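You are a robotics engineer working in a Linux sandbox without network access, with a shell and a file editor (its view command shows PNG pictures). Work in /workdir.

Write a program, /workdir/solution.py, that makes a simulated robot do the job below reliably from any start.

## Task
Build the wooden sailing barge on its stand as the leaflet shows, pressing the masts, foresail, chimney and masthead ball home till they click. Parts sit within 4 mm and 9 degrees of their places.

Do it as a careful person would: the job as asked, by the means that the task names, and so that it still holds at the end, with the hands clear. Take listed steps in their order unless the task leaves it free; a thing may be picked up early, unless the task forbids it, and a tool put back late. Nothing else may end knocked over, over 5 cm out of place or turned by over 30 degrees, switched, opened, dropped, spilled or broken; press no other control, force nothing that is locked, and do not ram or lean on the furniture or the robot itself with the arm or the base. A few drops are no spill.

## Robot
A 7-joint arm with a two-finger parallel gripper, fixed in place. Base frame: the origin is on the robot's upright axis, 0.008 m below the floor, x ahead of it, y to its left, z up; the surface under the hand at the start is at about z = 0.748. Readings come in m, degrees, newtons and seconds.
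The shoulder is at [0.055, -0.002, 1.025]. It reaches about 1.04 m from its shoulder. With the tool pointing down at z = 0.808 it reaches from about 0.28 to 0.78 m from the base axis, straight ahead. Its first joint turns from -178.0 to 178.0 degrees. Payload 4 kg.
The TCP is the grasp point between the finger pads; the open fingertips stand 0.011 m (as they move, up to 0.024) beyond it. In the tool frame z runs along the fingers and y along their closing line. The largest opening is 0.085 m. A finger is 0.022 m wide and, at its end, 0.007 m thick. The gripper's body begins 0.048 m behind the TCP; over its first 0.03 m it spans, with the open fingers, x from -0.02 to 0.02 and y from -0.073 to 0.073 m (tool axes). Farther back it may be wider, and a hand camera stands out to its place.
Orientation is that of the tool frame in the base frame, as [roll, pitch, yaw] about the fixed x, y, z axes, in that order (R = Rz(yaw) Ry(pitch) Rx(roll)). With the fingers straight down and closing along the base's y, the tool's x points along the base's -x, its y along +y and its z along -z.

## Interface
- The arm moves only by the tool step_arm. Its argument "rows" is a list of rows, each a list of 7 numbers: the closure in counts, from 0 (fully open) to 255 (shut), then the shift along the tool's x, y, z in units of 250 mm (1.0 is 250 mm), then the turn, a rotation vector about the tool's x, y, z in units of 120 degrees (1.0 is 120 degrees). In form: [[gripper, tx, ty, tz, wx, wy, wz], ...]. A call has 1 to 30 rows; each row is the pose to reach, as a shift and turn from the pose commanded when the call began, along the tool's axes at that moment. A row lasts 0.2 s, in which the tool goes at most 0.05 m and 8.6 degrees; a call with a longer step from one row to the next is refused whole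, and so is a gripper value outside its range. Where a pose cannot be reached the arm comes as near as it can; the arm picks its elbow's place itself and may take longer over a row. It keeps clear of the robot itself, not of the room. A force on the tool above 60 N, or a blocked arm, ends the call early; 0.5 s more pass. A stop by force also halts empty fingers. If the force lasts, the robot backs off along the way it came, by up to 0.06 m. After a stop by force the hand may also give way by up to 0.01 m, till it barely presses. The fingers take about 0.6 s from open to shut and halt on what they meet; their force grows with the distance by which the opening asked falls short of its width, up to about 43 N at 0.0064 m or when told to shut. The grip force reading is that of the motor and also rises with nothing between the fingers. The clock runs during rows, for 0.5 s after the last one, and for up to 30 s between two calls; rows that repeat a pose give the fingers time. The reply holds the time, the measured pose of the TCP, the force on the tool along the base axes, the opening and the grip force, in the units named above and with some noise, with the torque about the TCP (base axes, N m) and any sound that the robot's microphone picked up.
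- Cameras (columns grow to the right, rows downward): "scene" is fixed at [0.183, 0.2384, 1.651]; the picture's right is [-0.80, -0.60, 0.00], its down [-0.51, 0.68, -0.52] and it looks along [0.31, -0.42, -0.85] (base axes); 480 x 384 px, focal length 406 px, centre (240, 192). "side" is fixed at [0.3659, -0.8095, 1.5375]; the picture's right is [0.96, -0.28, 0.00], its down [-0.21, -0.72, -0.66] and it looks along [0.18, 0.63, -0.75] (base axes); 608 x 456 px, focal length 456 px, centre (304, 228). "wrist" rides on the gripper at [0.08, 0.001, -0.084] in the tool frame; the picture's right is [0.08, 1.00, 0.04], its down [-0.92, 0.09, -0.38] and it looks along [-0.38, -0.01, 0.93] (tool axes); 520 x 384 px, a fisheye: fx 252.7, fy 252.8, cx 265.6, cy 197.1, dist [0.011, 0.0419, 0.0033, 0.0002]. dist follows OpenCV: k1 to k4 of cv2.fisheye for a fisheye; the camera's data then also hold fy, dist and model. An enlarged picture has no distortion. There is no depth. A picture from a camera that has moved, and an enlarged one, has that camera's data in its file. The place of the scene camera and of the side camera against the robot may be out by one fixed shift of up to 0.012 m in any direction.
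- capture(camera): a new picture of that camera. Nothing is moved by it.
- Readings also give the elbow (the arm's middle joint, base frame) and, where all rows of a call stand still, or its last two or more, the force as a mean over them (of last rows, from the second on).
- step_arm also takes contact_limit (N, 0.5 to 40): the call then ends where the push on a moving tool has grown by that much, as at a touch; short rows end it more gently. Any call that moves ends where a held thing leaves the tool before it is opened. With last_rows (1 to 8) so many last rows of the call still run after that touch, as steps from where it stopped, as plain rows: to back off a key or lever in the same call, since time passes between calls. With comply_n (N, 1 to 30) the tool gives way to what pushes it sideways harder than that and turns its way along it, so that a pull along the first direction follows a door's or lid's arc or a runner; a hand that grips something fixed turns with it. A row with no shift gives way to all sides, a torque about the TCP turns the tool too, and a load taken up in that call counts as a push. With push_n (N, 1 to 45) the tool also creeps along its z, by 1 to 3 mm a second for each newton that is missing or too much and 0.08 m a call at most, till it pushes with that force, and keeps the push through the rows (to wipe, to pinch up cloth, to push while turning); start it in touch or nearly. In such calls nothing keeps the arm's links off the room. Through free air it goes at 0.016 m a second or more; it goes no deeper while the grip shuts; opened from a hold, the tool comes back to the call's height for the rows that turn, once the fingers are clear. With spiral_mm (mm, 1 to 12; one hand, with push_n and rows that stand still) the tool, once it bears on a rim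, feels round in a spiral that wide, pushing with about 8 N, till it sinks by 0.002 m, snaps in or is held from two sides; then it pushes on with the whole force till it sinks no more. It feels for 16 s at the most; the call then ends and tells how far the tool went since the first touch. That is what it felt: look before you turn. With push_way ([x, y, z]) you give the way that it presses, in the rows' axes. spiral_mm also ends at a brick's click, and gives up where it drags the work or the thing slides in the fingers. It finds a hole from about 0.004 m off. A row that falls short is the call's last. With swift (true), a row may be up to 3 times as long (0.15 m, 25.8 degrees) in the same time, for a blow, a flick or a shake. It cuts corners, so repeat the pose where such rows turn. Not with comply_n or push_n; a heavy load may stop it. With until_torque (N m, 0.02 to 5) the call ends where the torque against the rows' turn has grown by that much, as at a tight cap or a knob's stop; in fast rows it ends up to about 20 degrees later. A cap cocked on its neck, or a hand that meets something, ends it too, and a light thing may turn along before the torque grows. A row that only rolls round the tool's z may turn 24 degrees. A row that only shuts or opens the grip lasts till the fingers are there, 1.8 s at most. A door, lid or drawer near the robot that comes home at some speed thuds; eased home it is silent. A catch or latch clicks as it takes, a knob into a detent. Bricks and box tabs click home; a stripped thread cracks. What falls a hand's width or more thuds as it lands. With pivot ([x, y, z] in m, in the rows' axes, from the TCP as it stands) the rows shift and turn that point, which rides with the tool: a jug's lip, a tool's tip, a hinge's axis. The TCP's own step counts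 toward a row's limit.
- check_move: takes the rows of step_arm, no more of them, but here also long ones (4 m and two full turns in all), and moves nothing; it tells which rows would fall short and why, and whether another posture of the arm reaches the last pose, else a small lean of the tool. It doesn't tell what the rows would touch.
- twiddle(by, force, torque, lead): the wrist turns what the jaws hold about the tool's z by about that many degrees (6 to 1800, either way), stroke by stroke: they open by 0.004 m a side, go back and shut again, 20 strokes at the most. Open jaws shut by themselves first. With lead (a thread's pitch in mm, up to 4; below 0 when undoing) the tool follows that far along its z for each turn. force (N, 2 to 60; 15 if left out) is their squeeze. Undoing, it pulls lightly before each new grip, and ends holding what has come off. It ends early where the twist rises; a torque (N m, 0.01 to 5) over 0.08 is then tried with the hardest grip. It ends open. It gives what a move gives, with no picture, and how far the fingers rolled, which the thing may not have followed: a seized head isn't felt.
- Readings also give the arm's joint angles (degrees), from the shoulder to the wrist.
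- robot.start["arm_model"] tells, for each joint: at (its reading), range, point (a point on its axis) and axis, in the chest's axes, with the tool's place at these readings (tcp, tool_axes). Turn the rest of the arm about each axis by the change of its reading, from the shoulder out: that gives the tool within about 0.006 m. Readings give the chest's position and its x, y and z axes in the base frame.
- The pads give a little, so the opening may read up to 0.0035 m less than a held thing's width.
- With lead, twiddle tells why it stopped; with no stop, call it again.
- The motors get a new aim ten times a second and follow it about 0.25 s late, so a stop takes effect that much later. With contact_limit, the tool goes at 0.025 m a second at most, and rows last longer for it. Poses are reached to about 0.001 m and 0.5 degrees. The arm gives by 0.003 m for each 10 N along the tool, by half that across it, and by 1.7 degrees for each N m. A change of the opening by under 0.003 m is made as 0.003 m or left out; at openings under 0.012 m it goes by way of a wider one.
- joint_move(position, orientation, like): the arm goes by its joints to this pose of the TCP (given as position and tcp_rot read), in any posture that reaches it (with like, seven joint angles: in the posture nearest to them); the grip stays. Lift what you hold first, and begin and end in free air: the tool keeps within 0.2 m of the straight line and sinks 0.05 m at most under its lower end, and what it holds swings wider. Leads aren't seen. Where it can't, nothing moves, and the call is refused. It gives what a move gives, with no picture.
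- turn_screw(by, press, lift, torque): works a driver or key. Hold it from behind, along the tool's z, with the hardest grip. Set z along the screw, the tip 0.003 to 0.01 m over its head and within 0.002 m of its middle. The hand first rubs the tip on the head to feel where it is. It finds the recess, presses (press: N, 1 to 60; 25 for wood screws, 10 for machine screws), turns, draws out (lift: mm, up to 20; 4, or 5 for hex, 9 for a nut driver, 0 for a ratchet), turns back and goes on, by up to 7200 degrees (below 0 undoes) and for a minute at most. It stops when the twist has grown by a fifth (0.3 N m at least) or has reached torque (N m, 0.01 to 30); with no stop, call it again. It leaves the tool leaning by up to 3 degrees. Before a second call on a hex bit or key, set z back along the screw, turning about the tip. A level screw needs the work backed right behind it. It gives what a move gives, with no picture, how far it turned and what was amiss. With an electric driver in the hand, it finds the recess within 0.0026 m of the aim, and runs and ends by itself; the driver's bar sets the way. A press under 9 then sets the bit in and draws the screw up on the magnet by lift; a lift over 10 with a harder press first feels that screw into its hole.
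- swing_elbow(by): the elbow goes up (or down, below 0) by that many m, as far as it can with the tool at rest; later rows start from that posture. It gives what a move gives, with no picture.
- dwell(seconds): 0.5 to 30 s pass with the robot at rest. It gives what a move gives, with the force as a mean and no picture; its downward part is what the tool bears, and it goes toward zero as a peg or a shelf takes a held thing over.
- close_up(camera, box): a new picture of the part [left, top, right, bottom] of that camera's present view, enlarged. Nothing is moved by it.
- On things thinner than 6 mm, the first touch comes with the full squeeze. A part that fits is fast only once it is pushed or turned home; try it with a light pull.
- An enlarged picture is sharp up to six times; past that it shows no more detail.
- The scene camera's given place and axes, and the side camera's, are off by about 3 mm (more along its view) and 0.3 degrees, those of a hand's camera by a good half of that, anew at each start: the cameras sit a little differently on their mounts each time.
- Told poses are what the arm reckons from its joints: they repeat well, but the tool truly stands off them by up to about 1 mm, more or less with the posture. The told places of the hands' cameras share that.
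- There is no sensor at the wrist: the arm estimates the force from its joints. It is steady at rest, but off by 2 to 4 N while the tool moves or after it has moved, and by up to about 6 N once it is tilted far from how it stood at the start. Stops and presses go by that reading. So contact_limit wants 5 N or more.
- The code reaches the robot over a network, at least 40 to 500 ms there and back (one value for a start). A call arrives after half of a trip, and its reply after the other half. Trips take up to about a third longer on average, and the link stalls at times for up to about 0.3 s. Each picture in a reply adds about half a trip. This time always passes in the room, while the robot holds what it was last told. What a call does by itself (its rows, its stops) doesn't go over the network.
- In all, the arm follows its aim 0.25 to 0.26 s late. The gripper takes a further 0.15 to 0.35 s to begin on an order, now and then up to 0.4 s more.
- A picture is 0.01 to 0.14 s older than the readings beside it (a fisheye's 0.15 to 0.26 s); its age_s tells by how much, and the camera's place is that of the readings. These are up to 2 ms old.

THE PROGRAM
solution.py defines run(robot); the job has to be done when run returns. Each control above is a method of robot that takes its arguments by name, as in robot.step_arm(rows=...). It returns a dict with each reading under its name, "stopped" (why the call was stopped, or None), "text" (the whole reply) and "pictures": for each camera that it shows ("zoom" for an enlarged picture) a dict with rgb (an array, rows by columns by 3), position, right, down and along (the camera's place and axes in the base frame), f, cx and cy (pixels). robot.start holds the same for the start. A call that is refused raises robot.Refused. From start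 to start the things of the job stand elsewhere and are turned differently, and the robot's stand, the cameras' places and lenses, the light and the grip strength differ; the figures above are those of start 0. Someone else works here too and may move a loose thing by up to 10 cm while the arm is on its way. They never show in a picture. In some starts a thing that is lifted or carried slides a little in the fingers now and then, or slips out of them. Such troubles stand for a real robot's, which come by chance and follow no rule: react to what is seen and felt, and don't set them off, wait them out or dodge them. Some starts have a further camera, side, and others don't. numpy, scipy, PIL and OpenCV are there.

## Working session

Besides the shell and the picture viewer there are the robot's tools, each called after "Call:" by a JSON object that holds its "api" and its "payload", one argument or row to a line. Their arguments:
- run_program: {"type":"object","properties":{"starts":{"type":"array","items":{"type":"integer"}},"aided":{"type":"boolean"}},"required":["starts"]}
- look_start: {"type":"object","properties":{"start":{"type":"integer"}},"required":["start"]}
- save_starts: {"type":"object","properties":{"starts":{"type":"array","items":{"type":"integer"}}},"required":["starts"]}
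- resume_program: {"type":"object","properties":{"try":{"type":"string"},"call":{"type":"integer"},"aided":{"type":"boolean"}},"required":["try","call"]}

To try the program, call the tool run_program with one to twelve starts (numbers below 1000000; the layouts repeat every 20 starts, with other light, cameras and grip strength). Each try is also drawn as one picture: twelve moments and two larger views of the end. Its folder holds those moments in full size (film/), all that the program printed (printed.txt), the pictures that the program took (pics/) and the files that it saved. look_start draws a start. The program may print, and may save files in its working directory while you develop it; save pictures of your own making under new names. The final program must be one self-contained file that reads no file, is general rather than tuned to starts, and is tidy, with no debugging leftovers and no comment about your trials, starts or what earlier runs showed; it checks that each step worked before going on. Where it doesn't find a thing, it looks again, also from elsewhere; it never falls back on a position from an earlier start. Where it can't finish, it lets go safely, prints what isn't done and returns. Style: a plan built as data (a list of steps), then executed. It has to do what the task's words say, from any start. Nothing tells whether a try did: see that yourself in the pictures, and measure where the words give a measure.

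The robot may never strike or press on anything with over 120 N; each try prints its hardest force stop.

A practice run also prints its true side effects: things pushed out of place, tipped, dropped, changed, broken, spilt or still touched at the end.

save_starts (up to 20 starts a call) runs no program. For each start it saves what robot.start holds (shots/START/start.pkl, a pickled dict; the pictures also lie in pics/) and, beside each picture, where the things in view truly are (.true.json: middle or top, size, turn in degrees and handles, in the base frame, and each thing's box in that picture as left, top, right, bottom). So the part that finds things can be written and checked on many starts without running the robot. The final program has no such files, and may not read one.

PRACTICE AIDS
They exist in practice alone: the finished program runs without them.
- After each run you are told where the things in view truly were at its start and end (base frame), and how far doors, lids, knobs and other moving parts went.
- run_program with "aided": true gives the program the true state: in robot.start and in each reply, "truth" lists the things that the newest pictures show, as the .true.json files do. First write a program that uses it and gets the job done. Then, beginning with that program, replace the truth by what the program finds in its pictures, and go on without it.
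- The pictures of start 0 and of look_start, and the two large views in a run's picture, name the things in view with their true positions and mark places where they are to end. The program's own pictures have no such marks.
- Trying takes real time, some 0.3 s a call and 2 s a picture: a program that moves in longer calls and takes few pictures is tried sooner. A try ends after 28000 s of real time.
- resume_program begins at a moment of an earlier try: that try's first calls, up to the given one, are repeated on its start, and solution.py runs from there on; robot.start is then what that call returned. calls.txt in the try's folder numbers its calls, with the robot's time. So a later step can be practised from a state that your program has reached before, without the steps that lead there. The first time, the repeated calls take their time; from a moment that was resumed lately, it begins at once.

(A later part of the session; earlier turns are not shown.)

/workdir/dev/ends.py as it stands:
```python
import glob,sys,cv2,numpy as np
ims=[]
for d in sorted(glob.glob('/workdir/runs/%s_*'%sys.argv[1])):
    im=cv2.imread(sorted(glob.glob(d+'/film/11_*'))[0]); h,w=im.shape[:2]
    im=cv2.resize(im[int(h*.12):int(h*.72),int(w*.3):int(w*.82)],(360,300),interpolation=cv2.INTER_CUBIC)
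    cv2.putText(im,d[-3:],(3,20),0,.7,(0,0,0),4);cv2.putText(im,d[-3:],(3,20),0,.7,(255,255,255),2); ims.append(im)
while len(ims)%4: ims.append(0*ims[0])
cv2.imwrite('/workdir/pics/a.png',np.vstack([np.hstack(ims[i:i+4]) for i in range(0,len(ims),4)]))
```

Call:
{"api": "run_program", "payload": {
  "starts": [260,262,263,264,265,266,267,269,271,273,274,276]
}}

```text
start 260: the program ran to its end; ended at 1379 s after 771 calls; force stops 0; side effects: none; picture: runs/067_start260/film.png
truly, at the start (base frame, m): rudder middle [0.486, 0.137, 0.779], turned 163.0 degrees; leeboard middle [0.517, 0.164, 0.768], turned 116.0 degrees; leeboard middle [0.48, -0.184, 0.765], turned 21.0 degrees; deck cabin middle [0.552, -0.026, 0.773], turned 142.0 degrees; long hatch cover middle [0.504, -0.254, 0.771], turned -122.0 degrees; toy barrel middle [0.552, -0.318, 0.768], turned -142.0 degrees; toy barrel middle [0.509, -0.086, 0.768], turned 4.0 degrees; toy barrel middle [0.375, -0.384, 0.76], turned 22.0 degrees; toy barrel middle [0.377, -0.184, 0.76], turned 145.0 degrees; short hatch cover middle [0.373, -0.12, 0.762], turned -72.0 degrees; lifebuoy middle [0.503, -0.543, 0.754], turned -98.0 degrees; windlass middle [0.461, -0.335, 0.763], turned -122.0 degrees; topsail middle [0.775, -0.18, 0.771], turned -123.0 degrees; stove chimney middle [0.418, 0.099, 0.756], turned 18.0 degrees; small mast middle [0.746, 0.077, 0.808], turned -89.0 degrees; main mast middle [0.755, -0.441, 0.842], turned -89.0 degrees
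truly, at the end (base frame, m): rudder middle [0.664, -0.025, 0.8], turned -87.0 degrees; leeboard middle [0.631, -0.18, 0.8], turned -87.0 degrees; leeboard middle [0.714, -0.175, 0.8], turned -87.0 degrees; deck cabin middle [0.669, -0.108, 0.822], turned -87.0 degrees; long hatch cover middle [0.673, -0.179, 0.821], turned -87.0 degrees; toy barrel middle [0.674, -0.19, 0.833], turned -83.0 degrees; toy barrel middle [0.671, -0.145, 0.833], turned -139.0 degrees; toy barrel middle [0.674, -0.212, 0.833], turned 69.0 degrees; toy barrel middle [0.672, -0.167, 0.833], turned 98.0 degrees; short hatch cover middle [0.678, -0.276, 0.82], turned 94.0 degrees; lifebuoy middle [0.678, -0.276, 0.827], turned -11.0 degrees; windlass middle [0.68, -0.313, 0.816], turned 93.0 degrees; topsail middle [0.674, -0.203, 0.951], turned -87.0 degrees; stove chimney middle [0.669, -0.108, 0.84], turned 147.0 degrees; small mast middle [0.665, -0.046, 0.858], turned -86.0 degrees; main mast middle [0.673, -0.191, 0.893], turned -87.0 degrees
The barge is built.

start 262: the program ran to its end; ended at 1186 s after 660 calls; force stops 0; side effects: none; picture: runs/067_start262/film.png
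truly, at the start (base frame, m): rudder middle [0.4, 0.256, 0.76], turned -86.0 degrees; leeboard middle [0.439, 0.222, 0.755], turned 99.0 degrees; leeboard middle [0.436, -0.28, 0.747], turned 127.0 degrees; deck cabin middle [0.483, 0.37, 0.754], turned 156.0 degrees; long hatch cover middle [0.445, 0.057, 0.761], turned 81.0 degrees; toy barrel middle [0.354, -0.06, 0.75], turned -6.0 degrees; toy barrel middle [0.432, -0.176, 0.747], turned -101.0 degrees; toy barrel middle [0.375, -0.181, 0.75], turned 167.0 degrees; toy barrel middle [0.374, 0.015, 0.75], turned 127.0 degrees; short hatch cover middle [0.426, -0.104, 0.757], turned -137.0 degrees; lifebuoy middle [0.365, 0.106, 0.743], turned 98.0 degrees; windlass middle [0.479, -0.355, 0.748], turned -60.0 degrees; topsail middle [0.737, 0.05, 0.76], turned -107.0 degrees; stove chimney middle [0.387, 0.185, 0.746], turned 40.0 degrees; small mast middle [0.702, 0.27, 0.797], turned -88.0 degrees; main mast middle [0.718, -0.241, 0.83], turned -88.0 degrees
truly, at the end (base frame, m): rudder middle [0.63, 0.171, 0.789], turned -88.0 degrees; leeboard middle [0.593, 0.018, 0.789], turned -88.0 degrees; leeboard middle [0.676, 0.021, 0.789], turned -88.0 degrees; deck cabin middle [0.633, 0.089, 0.811], turned 93.0 degrees; long hatch cover middle [0.635, 0.019, 0.81], turned 92.0 degrees; toy barrel middle [0.635, 0.031, 0.822], turned 91.0 degrees; toy barrel middle [0.633, 0.052, 0.822], turned 110.0 degrees; toy barrel middle [0.636, -0.014, 0.822], turned -74.0 degrees; toy barrel middle [0.635, 0.008, 0.822], turned -143.0 degrees; short hatch cover middle [0.639, -0.077, 0.809], turned -88.0 degrees; lifebuoy middle [0.639, -0.077, 0.816], turned 149.0 degrees; windlass middle [0.64, -0.113, 0.805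], turned 92.0 degrees; topsail middle [0.636, -0.005, 0.938], turned -88.0 degrees; stove chimney middle [0.633, 0.089, 0.829], turned 17.0 degrees; small mast middle [0.63, 0.15, 0.846], turned -88.0 degrees; main mast middle [0.635, 0.007, 0.881], turned -88.0 degrees
The barge is built.

start 263: the program ran to its end; ended at 1187 s after 708 calls; force stops 1, the hardest at 60 N; side effects: none; picture: runs/067_start263/film.png
truly, at the start (base frame, m): rudder middle [0.483, 0.179, 0.766], turned 77.0 degrees; leeboard middle [0.51, 0.304, 0.749], turned 57.0 degrees; leeboard middle [0.521, -0.377, 0.749], turned -21.0 degrees; deck cabin middle [0.562, 0.122, 0.768], turned -51.0 degrees; long hatch cover middle [0.483, 0.072, 0.763], turned 167.0 degrees; toy barrel middle [0.459, -0.02, 0.755], turned -35.0 degrees; toy barrel middle [0.604, -0.195, 0.764], turned 12.0 degrees; toy barrel middle [0.501, -0.025, 0.755], turned -66.0 degrees; toy barrel middle [0.656, -0.122, 0.764], turned -159.0 degrees; short hatch cover middle [0.64, -0.231, 0.766], turned 112.0 degrees; lifebuoy middle [0.435, -0.078, 0.749], turned 104.0 degrees; windlass middle [0.583, 0.013, 0.762], turned 2.0 degrees; topsail middle [0.645, 0.211, 0.766], turned -81.0 degrees; stove chimney middle [0.538, 0.223, 0.76], turned -19.0 degrees; small mast middle [0.794, 0.258, 0.803], turned -89.0 degrees; main mast middle [0.801, -0.258, 0.837], turned -89.0 degrees
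truly, at the end (base frame, m): rudder middle [0.719, 0.159, 0.795], turned -89.0 degrees; leeboard middle [0.68, 0.006, 0.795], turned -89.0 degrees; leeboard middle [0.763, 0.007, 0.795], turned -89.0 degrees; deck cabin middle [0.721, 0.077, 0.817], turned -89.0 degrees; long hatch cover middle [0.722, 0.005, 0.816], turned 91.0 degrees; toy barrel middle [0.722, 0.038, 0.828], turned -100.0 degrees; toy barrel middle [0.723, -0.006, 0.828], turned 67.0 degrees; toy barrel middle [0.722, 0.016, 0.828], turned -124.0 degrees; toy barrel middle [0.723, -0.029, 0.828], turned -79.0 degrees; short hatch cover middle [0.724, -0.091, 0.815], turned 91.0 degrees; lifebuoy middle [0.724, -0.091, 0.822], turned -44.0 degrees; windlass middle [0.725, -0.127, 0.811], turned 91.0 degrees; topsail middle [0.722, -0.019, 0.946], turned -89.0 degrees; stove chimney middle [0.721, 0.077, 0.835], turned 31.0 degrees; small mast middle [0.72, 0.137, 0.853], turned -89.0 degrees; main mast middle [0.722, -0.007, 0.887], turned -89.0 degrees
The barge is built.

start 264: the program ran to its end; ended at 1417 s after 718 calls; force stops 0; side effects: none; picture: runs/067_start264/film.png
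truly, at the start (base frame, m): rudder middle [0.557, 0.13, 0.772], turned -100.0 degrees; leeboard middle [0.593, 0.237, 0.758], turned 32.0 degrees; leeboard middle [0.405, -0.158, 0.746], turned -51.0 degrees; deck cabin middle [0.49, 0.07, 0.765], turned 169.0 degrees; long hatch cover middle [0.469, -0.064, 0.764], turned 158.0 degrees; toy barrel middle [0.407, 0.064, 0.752], turned 32.0 degrees; toy barrel middle [0.566, -0.329, 0.761], turned 50.0 degrees; toy barrel middle [0.61, -0.251, 0.761], turned 145.0 degrees; toy barrel middle [0.514, 0.004, 0.761], turned -23.0 degrees; short hatch cover middle [0.371, -0.256, 0.755], turned -15.0 degrees; lifebuoy middle [0.576, -0.419, 0.746], turned -106.0 degrees; windlass middle [0.479, -0.222, 0.759], turned -11.0 degrees; topsail middle [0.687, 0.218, 0.764], turned 53.0 degrees; stove chimney middle [0.447, 0.222, 0.748], turned -157.0 degrees; small mast middle [0.755, 0.201, 0.801], turned -92.0 degrees; main mast middle [0.74, -0.323, 0.835], turned -92.0 degrees
truly, at the end (base frame, m): rudder middle [0.676, 0.104, 0.792], turned -92.0 degrees; leeboard middle [0.63, -0.05, 0.793], turned -92.0 degrees; leeboard middle [0.714, -0.052, 0.793], turned -92.0 degrees; deck cabin middle [0.674, 0.02, 0.815], turned -90.0 degrees; long hatch cover middle [0.672, -0.052, 0.814], turned 88.0 degrees; toy barrel middle [0.671, -0.086, 0.826], turned -62.0 degrees; toy barrel middle [0.672, -0.063, 0.826], turned -79.0 degrees; toy barrel middle [0.672, -0.041, 0.826], turned -175.0 degrees; toy barrel middle [0.673, -0.018, 0.826], turned -146.0 degrees; short hatch cover middle [0.669, -0.15, 0.813], turned -92.0 degrees; lifebuoy middle [0.67, -0.15, 0.82], turned -157.0 degrees; windlass middle [0.668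, -0.188, 0.809], turned 89.0 degrees; topsail middle [0.671, -0.077, 0.946], turned -92.0 degrees; stove chimney middle [0.674, 0.02, 0.834], turned 99.0 degrees; small mast middle [0.675, 0.082, 0.852], turned -91.0 degrees; main mast middle [0.671, -0.064, 0.887], turned -92.0 degrees
The barge is built.

start 265: the program ran to its end; ended at 1338 s after 770 calls; force stops 0; side effects: none; picture: runs/067_start265/film.png
truly, at the start (base frame, m): rudder middle [0.57, 0.086, 0.77], turned 114.0 degrees; leeboard middle [0.473, 0.103, 0.754], turned 93.0 degrees; leeboard middle [0.652, -0.366, 0.757], turned 21.0 degrees; deck cabin middle [0.534, 0.251, 0.76], turned -1.0 degrees; long hatch cover middle [0.393, -0.182, 0.754], turned 83.0 degrees; toy barrel middle [0.63, -0.005, 0.76], turned 50.0 degrees; toy barrel middle [0.494, -0.065, 0.751], turned 98.0 degrees; toy barrel middle [0.456, -0.122, 0.751], turned 122.0 degrees; toy barrel middle [0.531, -0.36, 0.751], turned -9.0 degrees; short hatch cover middle [0.541, -0.182, 0.762], turned 15.0 degrees; lifebuoy middle [0.6, -0.211, 0.754], turned -155.0 degrees; windlass middle [0.584, -0.462, 0.75], turned -113.0 degrees; topsail middle [0.696, 0.134, 0.762], turned 40.0 degrees; stove chimney middle [0.482, 0.189, 0.747], turned 3.0 degrees; small mast middle [0.764, 0.183, 0.799], turned -84.0 degrees; main mast middle [0.82, -0.325, 0.832], turned -84.0 degrees
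truly, at the end (base frame, m): rudder middle [0.699, 0.078, 0.791], turned -83.0 degrees; leeboard middle [0.676, -0.077, 0.791], turned -83.0 degrees; leeboard middle [0.758, -0.068, 0.791], turned -83.0 degrees; deck cabin middle [0.709, -0.004, 0.813], turned -83.0 degrees; long hatch cover middle [0.718, -0.074, 0.811], turned -83.0 degrees; toy barrel middle [0.722, -0.107, 0.824], turned 5.0 degrees; toy barrel middle [0.719, -0.084, 0.824], turned -169.0 degrees; toy barrel middle [0.716, -0.063, 0.824], turned -122.0 degrees; toy barrel middle [0.714, -0.041, 0.824], turned 89.0 degrees; short hatch cover middle [0.728, -0.169, 0.811], turned 96.0 degrees; lifebuoy middle [0.729, -0.169, 0.818], turned -24.0 degrees; windlass middle [0.733, -0.204, 0.807], turned -83.0 degrees; topsail middle [0.72, -0.097, 0.94], turned -83.0 degrees; stove chimney middle [0.709, -0.004, 0.831], turned 22.0 degrees; small mast middle [0.702, 0.056, 0.848], turned -83.0 degrees; main mast middle [0.719, -0.085, 0.882], turned -83.0 degrees
The barge is built.

start 266: the program ran to its end; ended at 1140 s after 669 calls; force stops 0; side effects: none; picture: runs/067_start266/film.png
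truly, at the start (base frame, m): rudder middle [0.623, 0.152, 0.768], turned 16.0 degrees; leeboard middle [0.594, 0.069, 0.76], turned 7.0 degrees; leeboard middle [0.455, -0.386, 0.756], turned -18.0 degrees; deck cabin middle [0.511, 0.059, 0.767], turned 158.0 degrees; long hatch cover middle [0.448, -0.199, 0.763], turned 156.0 degrees; toy barrel middle [0.402, -0.111, 0.754], turned 49.0 degrees; toy barrel middle [0.415, -0.047, 0.754], turned 71.0 degrees; toy barrel middle [0.494, -0.337, 0.763], turned -44.0 degrees; toy barrel middle [0.533, -0.333, 0.763], turned -102.0 degrees; short hatch cover middle [0.592, -0.384, 0.765], turned -53.0 degrees; lifebuoy middle [0.472, -0.493, 0.748], turned -10.0 degrees; windlass middle [0.565, -0.446, 0.761], turned -56.0 degrees; topsail middle [0.686, 0.083, 0.766], turned 148.0 degrees; stove chimney middle [0.448, 0.186, 0.75], turned 65.0 degrees; small mast middle [0.76, 0.124, 0.803], turned -91.0 degrees; main mast middle [0.75, -0.401, 0.837], turned -91.0 degrees
truly, at the end (base frame, m): rudder middle [0.681, 0.025, 0.795], turned -91.0 degrees; leeboard middle [0.637, -0.129, 0.795], turned -91.0 degrees; leeboard middle [0.721, -0.131, 0.795], turned -91.0 degrees; deck cabin middle [0.68, -0.059, 0.818], turned 89.0 degrees; long hatch cover middle [0.679, -0.131, 0.816], turned 89.0 degrees; toy barrel middle [0.679, -0.165, 0.829], turned -170.0 degrees; toy barrel middle [0.68, -0.12, 0.829], turned -51.0 degrees; toy barrel middle [0.68, -0.097, 0.829], turned -9.0 degrees; toy barrel middle [0.679, -0.142, 0.829], turned 116.0 degrees; short hatch cover middle [0.677, -0.229, 0.816], turned -91.0 degrees; lifebuoy middle [0.677, -0.229, 0.822], turned 163.0 degrees; windlass middle [0.677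, -0.266, 0.811], turned -91.0 degrees; topsail middle [0.678, -0.156, 0.948], turned -91.0 degrees; stove chimney middle [0.68, -0.059, 0.836], turned -1.0 degrees; small mast middle [0.681, 0.004, 0.854], turned -91.0 degrees; main mast middle [0.678, -0.143, 0.889], turned -91.0 degrees
The barge is built.

start 267: the program ran to its end; ended at 990 s after 572 calls; force stops 0; side effects: none; picture: runs/067_start267/film.png
truly, at the start (base frame, m): rudder middle [0.536, 0.317, 0.778], turned 53.0 degrees; leeboard middle [0.568, 0.398, 0.761], turned -119.0 degrees; leeboard middle [0.559, -0.225, 0.765], turned 9.0 degrees; deck cabin middle [0.386, 0.216, 0.764], turned -36.0 degrees; long hatch cover middle [0.509, 0.082, 0.771], turned 104.0 degrees; toy barrel middle [0.585, 0.147, 0.768], turned -151.0 degrees; toy barrel middle [0.553, -0.124, 0.768], turned 70.0 degrees; toy barrel middle [0.468, 0.163, 0.759], turned -165.0 degrees; toy barrel middle [0.503, -0.012, 0.768], turned 177.0 degrees; short hatch cover middle [0.489, -0.31, 0.766], turned -13.0 degrees; lifebuoy middle [0.538, -0.065, 0.762], turned 4.0 degrees; windlass middle [0.496, -0.16, 0.766], turned 22.0 degrees; topsail middle [0.682, 0.292, 0.77], turned -155.0 degrees; stove chimney middle [0.627, 0.338, 0.764], turned -129.0 degrees; small mast middle [0.774, 0.295, 0.807], turned -93.0 degrees; main mast middle [0.748, -0.226, 0.842], turned -93.0 degrees
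truly, at the end (base frame, m): rudder middle [0.693, 0.2, 0.799], turned -93.0 degrees; leeboard middle [0.643, 0.048, 0.799], turned -93.0 degrees; leeboard middle [0.728, 0.044, 0.799], turned -93.0 degrees; deck cabin middle [0.689, 0.117, 0.822], turned -93.0 degrees; long hatch cover middle [0.686, 0.046, 0.82], turned 87.0 degrees; toy barrel middle [0.687, 0.057, 0.833], turned 12.0 degrees; toy barrel middle [0.686, 0.034, 0.833], turned -116.0 degrees; toy barrel middle [0.688, 0.079, 0.833], turned 116.0 degrees; toy barrel middle [0.685, 0.012, 0.833], turned 173.0 degrees; short hatch cover middle [0.681, -0.054, 0.82], turned -93.0 degrees; lifebuoy middle [0.68, -0.054, 0.827], turned 27.0 degrees; windlass middle [0.679, -0.09, 0.816], turned -93.0 degrees; topsail middle [0.684, 0.02, 0.952], turned -93.0 degrees; stove chimney middle [0.689, 0.117, 0.84], turned 27.0 degrees; small mast middle [0.692, 0.178, 0.858], turned -93.0 degrees; main mast middle [0.685, 0.033, 0.893], turned -93.0 degrees
The barge is built.

start 269: the program ran to its end; ended at 1120 s after 664 calls; force stops 0; side effects: none; picture: runs/067_start269/film.png
truly, at the start (base frame, m): rudder middle [0.599, 0.153, 0.773], turned 161.0 degrees; leeboard middle [0.627, 0.335, 0.75], turned 143.0 degrees; leeboard middle [0.535, -0.3, 0.752], turned 21.0 degrees; deck cabin middle [0.529, 0.17, 0.766], turned 143.0 degrees; long hatch cover middle [0.617, -0.084, 0.765], turned 72.0 degrees; toy barrel middle [0.466, -0.082, 0.753], turned -30.0 degrees; toy barrel middle [0.465, -0.217, 0.753], turned 149.0 degrees; toy barrel middle [0.648, -0.259, 0.762], turned -156.0 degrees; toy barrel middle [0.524, -0.052, 0.762], turned -110.0 degrees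; short hatch cover middle [0.6, -0.191, 0.764], turned 19.0 degrees; lifebuoy middle [0.536, -0.157, 0.755], turned -8.0 degrees; windlass middle [0.413, 0.009, 0.751], turned 7.0 degrees; topsail middle [0.699, 0.251, 0.765], turned -140.0 degrees; stove chimney middle [0.467, 0.272, 0.749], turned 54.0 degrees; small mast middle [0.785, 0.26, 0.803], turned -87.0 degrees; main mast middle [0.812, -0.284, 0.839], turned -87.0 degrees
truly, at the end (base frame, m): rudder middle [0.711, 0.152, 0.795], turned -87.0 degrees; leeboard middle [0.675, -0.011, 0.795], turned -87.0 degrees; leeboard middle [0.763, -0.006, 0.795], turned -87.0 degrees; deck cabin middle [0.715, 0.065, 0.818], turned 93.0 degrees; long hatch cover middle [0.719, -0.01, 0.817], turned -87.0 degrees; toy barrel middle [0.721, -0.045, 0.83], turned 1.0 degrees; toy barrel middle [0.718, 0.003, 0.83], turned 18.0 degrees; toy barrel middle [0.719, -0.021, 0.83], turned 103.0 degrees; toy barrel middle [0.717, 0.026, 0.83], turned 160.0 degrees; short hatch cover middle [0.724, -0.112, 0.816], turned -87.0 degrees; lifebuoy middle [0.725, -0.112, 0.823], turned -148.0 degrees; windlass middle [0.726, -0.15, 0.812], turned 93.0 degrees; topsail middle [0.72, -0.035, 0.954], turned -87.0 degrees; stove chimney middle [0.715, 0.065, 0.837], turned 90.0 degrees; small mast middle [0.712, 0.129, 0.856], turned -87.0 degrees; main mast middle [0.719, -0.022, 0.892], turned -87.0 degrees
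The barge is built.

start 271: the program ran to its end; ended at 1389 s after 768 calls; force stops 0; side effects: none; picture: runs/067_start271/film.png
truly, at the start (base frame, m): rudder middle [0.6, 0.193, 0.778], turned 29.0 degrees; leeboard middle [0.477, 0.153, 0.753], turned 144.0 degrees; leeboard middle [0.582, -0.312, 0.764], turned 12.0 degrees; deck cabin middle [0.518, 0.055, 0.769], turned 51.0 degrees; long hatch cover middle [0.459, -0.068, 0.762], turned -87.0 degrees; toy barrel middle [0.646, -0.063, 0.767], turned -130.0 degrees; toy barrel middle [0.658, -0.308, 0.767], turned 26.0 degrees; toy barrel middle [0.633, -0.099, 0.767], turned 32.0 degrees; toy barrel middle [0.576, -0.178, 0.767], turned 33.0 degrees; short hatch cover middle [0.591, -0.028, 0.77], turned 60.0 degrees; lifebuoy middle [0.613, -0.206, 0.761], turned 173.0 degrees; windlass middle [0.569, -0.463, 0.757], turned -162.0 degrees; topsail middle [0.732, 0.095, 0.77], turned 3.0 degrees; stove chimney middle [0.637, 0.098, 0.763], turned -173.0 degrees; small mast middle [0.802, 0.177, 0.807], turned -84.0 degrees; main mast middle [0.853, -0.339, 0.841], turned -84.0 degrees
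truly, at the end (base frame, m): rudder middle [0.735, 0.071, 0.799], turned -84.0 degrees; leeboard middle [0.71, -0.086, 0.799], turned -84.0 degrees; leeboard middle [0.793, -0.077, 0.799], turned -84.0 degrees; deck cabin middle [0.744, -0.011, 0.821], turned 96.0 degrees; long hatch cover middle [0.751, -0.081, 0.82], turned -84.0 degrees; toy barrel middle [0.752, -0.092, 0.832], turned 9.0 degrees; toy barrel middle [0.755, -0.115, 0.832], turned -37.0 degrees; toy barrel middle [0.748, -0.048, 0.832], turned 11.0 degrees; toy barrel middle [0.751, -0.071, 0.832], turned 174.0 degrees; short hatch cover middle [0.762, -0.18, 0.819], turned 96.0 degrees; lifebuoy middle [0.761, -0.18, 0.826], turned 177.0 degrees; windlass middle [0.765, -0.215, 0.815], turned 96.0 degrees; topsail middle [0.754, -0.107, 0.95], turned -84.0 degrees; stove chimney middle [0.744, -0.011, 0.839], turned 21.0 degrees; small mast middle [0.737, 0.05, 0.857], turned -84.0 degrees; main mast middle [0.752, -0.094, 0.892], turned -84.0 degrees
The barge is built.

start 273: the program ran to its end; ended at 1500 s after 692 calls; force stops 0; side effects: none; picture: runs/067_start273/film.png
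truly, at the start (base frame, m): rudder middle [0.54, 0.343, 0.767], turned 161.0 degrees; leeboard middle [0.463, 0.477, 0.742], turned 43.0 degrees; leeboard middle [0.573, 0.103, 0.754], turned 7.0 degrees; deck cabin middle [0.391, 0.281, 0.752], turned -65.0 degrees; long hatch cover middle [0.449, 0.102, 0.751], turned 72.0 degrees; toy barrel middle [0.494, -0.049, 0.748], turned 80.0 degrees; toy barrel middle [0.559, 0.017, 0.756], turned 89.0 degrees; toy barrel middle [0.575, 0.225, 0.756], turned 179.0 degrees; toy barrel middle [0.586, -0.035, 0.756], turned -74.0 degrees; short hatch cover middle [0.68, -0.117, 0.759], turned 151.0 degrees; lifebuoy middle [0.571, 0.057, 0.75], turned -9.0 degrees; windlass middle [0.5, 0.259, 0.746], turned -163.0 degrees; topsail middle [0.7, 0.438, 0.759], turned -140.0 degrees; stove chimney middle [0.493, 0.362, 0.744], turned -154.0 degrees; small mast middle [0.769, 0.453, 0.795], turned -84.0 degrees; main mast middle [0.827, -0.059, 0.829], turned -84.0 degrees
truly, at the end (base frame, m): rudder middle [0.704, 0.347, 0.787], turned -83.0 degrees; leeboard middle [0.681, 0.191, 0.788], turned -83.0 degrees; leeboard middle [0.763, 0.201, 0.788], turned -83.0 degrees; deck cabin middle [0.714, 0.266, 0.81], turned 97.0 degrees; long hatch cover middle [0.721, 0.194, 0.808], turned -83.0 degrees; toy barrel middle [0.723, 0.183, 0.821], turned 51.0 degrees; toy barrel middle [0.717, 0.227, 0.821], turned -53.0 degrees; toy barrel middle [0.72, 0.205, 0.821], turned -18.0 degrees; toy barrel middle [0.726, 0.161, 0.821], turned 138.0 degrees; short hatch cover middle [0.734, 0.098, 0.808], turned -83.0 degrees; lifebuoy middle [0.734, 0.098, 0.815], turned -158.0 degrees; windlass middle [0.738, 0.063, 0.804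], turned -83.0 degrees; topsail middle [0.725, 0.171, 0.938], turned -83.0 degrees; stove chimney middle [0.714, 0.266, 0.828], turned 68.0 degrees; small mast middle [0.706, 0.325, 0.845], turned -83.0 degrees; main mast middle [0.723, 0.183, 0.88], turned -83.0 degrees
The barge is built.

start 274: the program ran to its end; ended at 1314 s after 703 calls; force stops 0; side effects: none; picture: runs/067_start274/film.png
truly, at the start (base frame, m): rudder middle [0.512, 0.156, 0.766], turned 92.0 degrees; leeboard middle [0.5, 0.063, 0.749], turned 125.0 degrees; leeboard middle [0.472, -0.123, 0.749], turned -76.0 degrees; deck cabin middle [0.587, 0.043, 0.769], turned 172.0 degrees; long hatch cover middle [0.427, -0.285, 0.758], turned -91.0 degrees; toy barrel middle [0.598, -0.202, 0.764], turned -80.0 degrees; toy barrel middle [0.561, -0.115, 0.764], turned -135.0 degrees; toy barrel middle [0.528, -0.291, 0.764], turned -148.0 degrees; toy barrel middle [0.543, -0.165, 0.764], turned 163.0 degrees; short hatch cover middle [0.462, -0.388, 0.758], turned 77.0 degrees; lifebuoy middle [0.651, -0.368, 0.758], turned -179.0 degrees; windlass middle [0.529, -0.454, 0.753], turned -84.0 degrees; topsail middle [0.734, 0.151, 0.767], turned -132.0 degrees; stove chimney middle [0.629, 0.148, 0.76], turned 11.0 degrees; small mast middle [0.841, 0.153, 0.805], turned -95.0 degrees; main mast middle [0.797, -0.38, 0.84], turned -95.0 degrees
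truly, at the end (base frame, m): rudder middle [0.755, 0.058, 0.796], turned -95.0 degrees; leeboard middle [0.699, -0.096, 0.796], turned -95.0 degrees; leeboard middle [0.785, -0.103, 0.796], turned -95.0 degrees; deck cabin middle [0.747, -0.026, 0.82], turned 86.0 degrees; long hatch cover middle [0.741, -0.099, 0.818], turned -95.0 degrees; toy barrel middle [0.739, -0.134, 0.831], turned -10.0 degrees; toy barrel middle [0.742, -0.087, 0.831], turned -112.0 degrees; toy barrel middle [0.741, -0.111, 0.831], turned 61.0 degrees; toy barrel middle [0.745, -0.064, 0.831], turned 178.0 degrees; short hatch cover middle [0.733, -0.201, 0.818], turned -95.0 degrees; lifebuoy middle [0.733, -0.2, 0.825], turned -169.0 degrees; windlass middle [0.73, -0.238, 0.813], turned -94.0 degrees; topsail middle [0.74, -0.125, 0.952], turned -95.0 degrees; stove chimney middle [0.747, -0.026, 0.838], turned 10.0 degrees; small mast middle [0.753, 0.036, 0.856], turned -95.0 degrees; main mast middle [0.741, -0.113, 0.892], turned -95.0 degrees
The barge is built.

start 276: the program ran to its end; ended at 1395 s after 698 calls; force stops 0; side effects: none; picture: runs/067_start276/film.png
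truly, at the start (base frame, m): rudder middle [0.396, 0.21, 0.751], turned -8.0 degrees; leeboard middle [0.452, 0.103, 0.749], turned 157.0 degrees; leeboard middle [0.536, -0.386, 0.737], turned 12.0 degrees; deck cabin middle [0.501, 0.132, 0.754], turned -104.0 degrees; long hatch cover middle [0.441, -0.127, 0.749], turned -161.0 degrees; toy barrel middle [0.589, -0.06, 0.75], turned -67.0 degrees; toy barrel middle [0.514, -0.236, 0.75], turned 174.0 degrees; toy barrel middle [0.522, -0.044, 0.75], turned 107.0 degrees; toy barrel middle [0.376, -0.023, 0.741], turned -150.0 degrees; short hatch cover middle [0.441, -0.228, 0.744], turned -145.0 degrees; lifebuoy middle [0.502, -0.279, 0.744], turned -127.0 degrees; windlass middle [0.569, -0.325, 0.748], turned 31.0 degrees; topsail middle [0.624, 0.197, 0.752], turned 178.0 degrees; stove chimney middle [0.507, 0.227, 0.746], turned -132.0 degrees; small mast middle [0.718, 0.237, 0.788], turned -85.0 degrees; main mast middle [0.761, -0.267, 0.821], turned -85.0 degrees
truly, at the end (base frame, m): rudder middle [0.651, 0.135, 0.78], turned -85.0 degrees; leeboard middle [0.624, -0.018, 0.78], turned -85.0 degrees; leeboard middle [0.706, -0.01, 0.78], turned -85.0 degrees; deck cabin middle [0.659, 0.054, 0.802], turned 96.0 degrees; long hatch cover middle [0.665, -0.014, 0.801], turned -85.0 degrees; toy barrel middle [0.669, -0.047, 0.813], turned -160.0 degrees; toy barrel middle [0.667, -0.025, 0.813], turned 23.0 degrees; toy barrel middle [0.663, 0.018, 0.813], turned -64.0 degrees; toy barrel middle [0.664, -0.003, 0.813], turned 141.0 degrees; short hatch cover middle [0.674, -0.111, 0.8], turned 95.0 degrees; lifebuoy middle [0.674, -0.111, 0.807], turned -131.0 degrees; windlass middle [0.678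, -0.145, 0.796], turned -85.0 degrees; topsail middle [0.667, -0.039, 0.928], turned -84.0 degrees; stove chimney middle [0.659, 0.054, 0.82], turned 2.0 degrees; small mast middle [0.653, 0.114, 0.837], turned -85.0 degrees; main mast middle [0.666, -0.027, 0.871], turned -84.0 degrees
The barge is built.
```

```bash
cd /workdir && cmp solution.py runs/067_start263/solution.py && echo final_is_tested; python3 dev/ends.py 067; python3 - <<'E'
import glob
for d in sorted(glob.glob('/workdir/runs/067_*')):
    c=[l.split() for l in open(d+'/calls.txt')]; s=''.join(x[3][:2]=='cl' and 'c' or x[3][:2]=='jo' and 'J' or x[3][:2]=='sw' and 'w' or 's' for x in c)
    import re
    print(d[-3:],'joint',[i+1 for i,x in enumerate(s) if x=='J'],'long blind',[(m.start()+1,len(m.group())) for m in re.finditer('[swJ]{15,}',s)])
E
```

```text
final_is_tested
260 joint [1] long blind []
262 joint [1] long blind []
263 joint [1] long blind []
264 joint [1] long blind []
265 joint [1] long blind []
266 joint [1] long blind []
267 joint [1] long blind []
269 joint [1] long blind []
271 joint [1] long blind []
273 joint [1, 147, 148] long blind []
274 joint [1] long blind []
276 joint [1] long blind []
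```

View /workdir/pics/a.png

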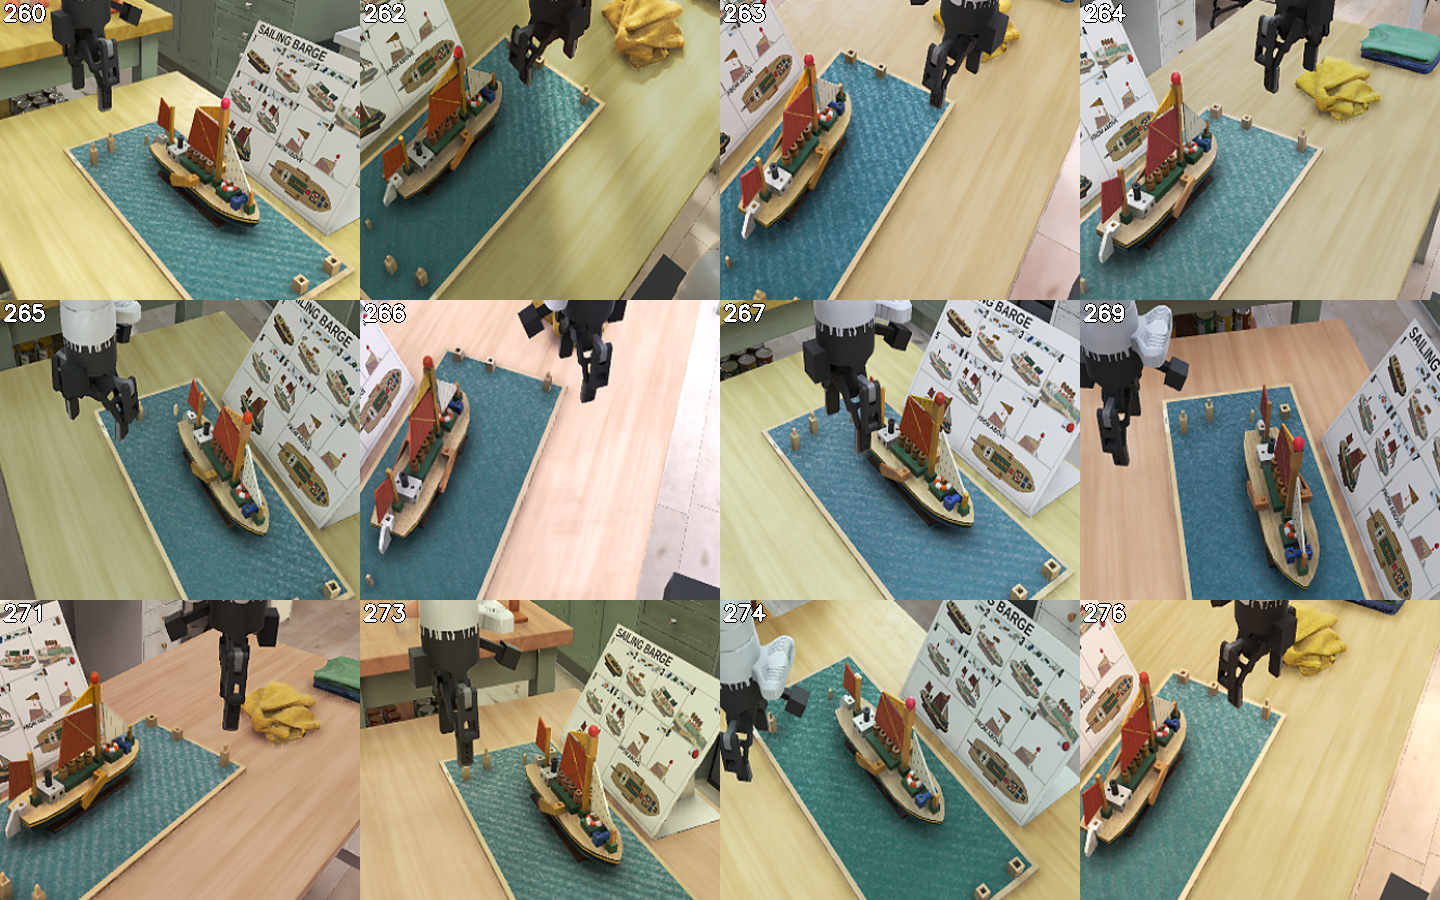

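```bash
cd /workdir && cmp solution.py keep/solution_067.py && echo identical && wc -l solution.py && python3 -m py_compile solution.py && echo compiles && grep -nE "open\(|pickle|truth|DEV|imwrite|\.save\(|np\.load|TODO|start [0-9]+|run 0[0-9]+" solution.py | head -20; echo ---; grep -n "print(" solution.py | head -30; echo ---; tail -90 solution.py
```

```text
identical
2429 solution.py
compiles
1759:    def is_open(view):
---
2422:        print("The barge is built.")
2425:        print("Stopped: %s. Not done: %s." % (trouble, ", ".join(left)))
---
            break
    else:
        raise Trouble("it does not go onto its seat")
    if step.clicks and not hand.clicked:
        on_axis = np.linalg.norm((hand.pinch() - part.pose[:3, 3])[:2]) < 10
        hand.press(PRESSES if on_axis else PRESSES[:1], (bench.seat(step) @ variant @ inverse(hand.hold))[2, 3] - 3)
    let_go(hand, move.release)
    hand.set_fingers(FULL_OPENING)
    return variant


def fit_part(hand, step):
    """One go at a step; tells whether the part is seated. One that has dropped right onto its seat is left there."""
    bench, part = hand.bench, locate(hand, step)
    variant = next((way for way in alike(part.name, np.eye(4))
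                    if part.score > LIKELY and is_near(part.pose, bench.seat(step) @ way, step)), None)
    if variant is None:
        variant = bring_to_seat(hand, part, step)
    else:
        hand.look(part.middle(), 60, 150 + part.shape.radius, bench.hull.pose[:3, :3] @ (0.3, 0.4, -1))
    if variant is None:
        return False
    make_fast(hand, part, step, variant)
    part.pose, part.seated_by, hand.clicked = bench.seat(step) @ variant, step, False
    with contextlib.suppress(Trouble, hand.robot.Refused):
        if part.name in HOLDERS:
            straighten(hand, part, step)
        if step.clicks:
            look_over(hand)
    return True


def carry_out(hand, action, step):
    """Repeats an action till it has worked or an earlier step is due again; looks afresh when it keeps failing."""
    failures, surveyed, due = 0, 0, hand.bench.due()
    for _ in range(24):
        try:
            free_hand(hand)
            if failures >= surveyed + 3:
                find_boat_again(hand)
                survey(hand)
                surveyed = failures
            if hand.bench.due() != due or action(hand, step):
                return
        except Lost:
            raise
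        except (Trouble, hand.robot.Refused) as trouble:
            failures += 1
            if failures > 11:
                raise Lost(trouble) from trouble
    raise Lost("no grasp leads to its seat")


def get_ready(hand, patience=2):
    """Finds the hull and the parts, starting over if that goes wrong."""
    try:
        find_hull(hand)
        measure_scene_camera(hand)
        survey(hand)
    except (Trouble, hand.robot.Refused):
        if not patience or not hand.bench:
            raise
        hand.unwind()
        get_ready(hand, patience - 1)


def build(hand):
    get_ready(hand)
    for step in PLAN:
        with contextlib.suppress(Lost):
            carry_out(hand, set_aside, step)
    for _ in range(2 * len(PLAN)):
        if not hand.bench.due():
            return
        carry_out(hand, fit_part, hand.bench.due()[0])
    raise Lost("parts keep leaving their seats")


def run(robot):
    hand = Hand(robot)
    try:
        build(hand)
        print("The barge is built.")
    except (Trouble, robot.Refused) as trouble:
        left = [step.part for step in (hand.bench.due() if hand.bench else PLAN)]
        print("Stopped: %s. Not done: %s." % (trouble, ", ".join(left)))
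    if hand.bench:
        with contextlib.suppress(Trouble, robot.Refused):
            free_hand(hand)
            hand.travel(hand.rest())
```

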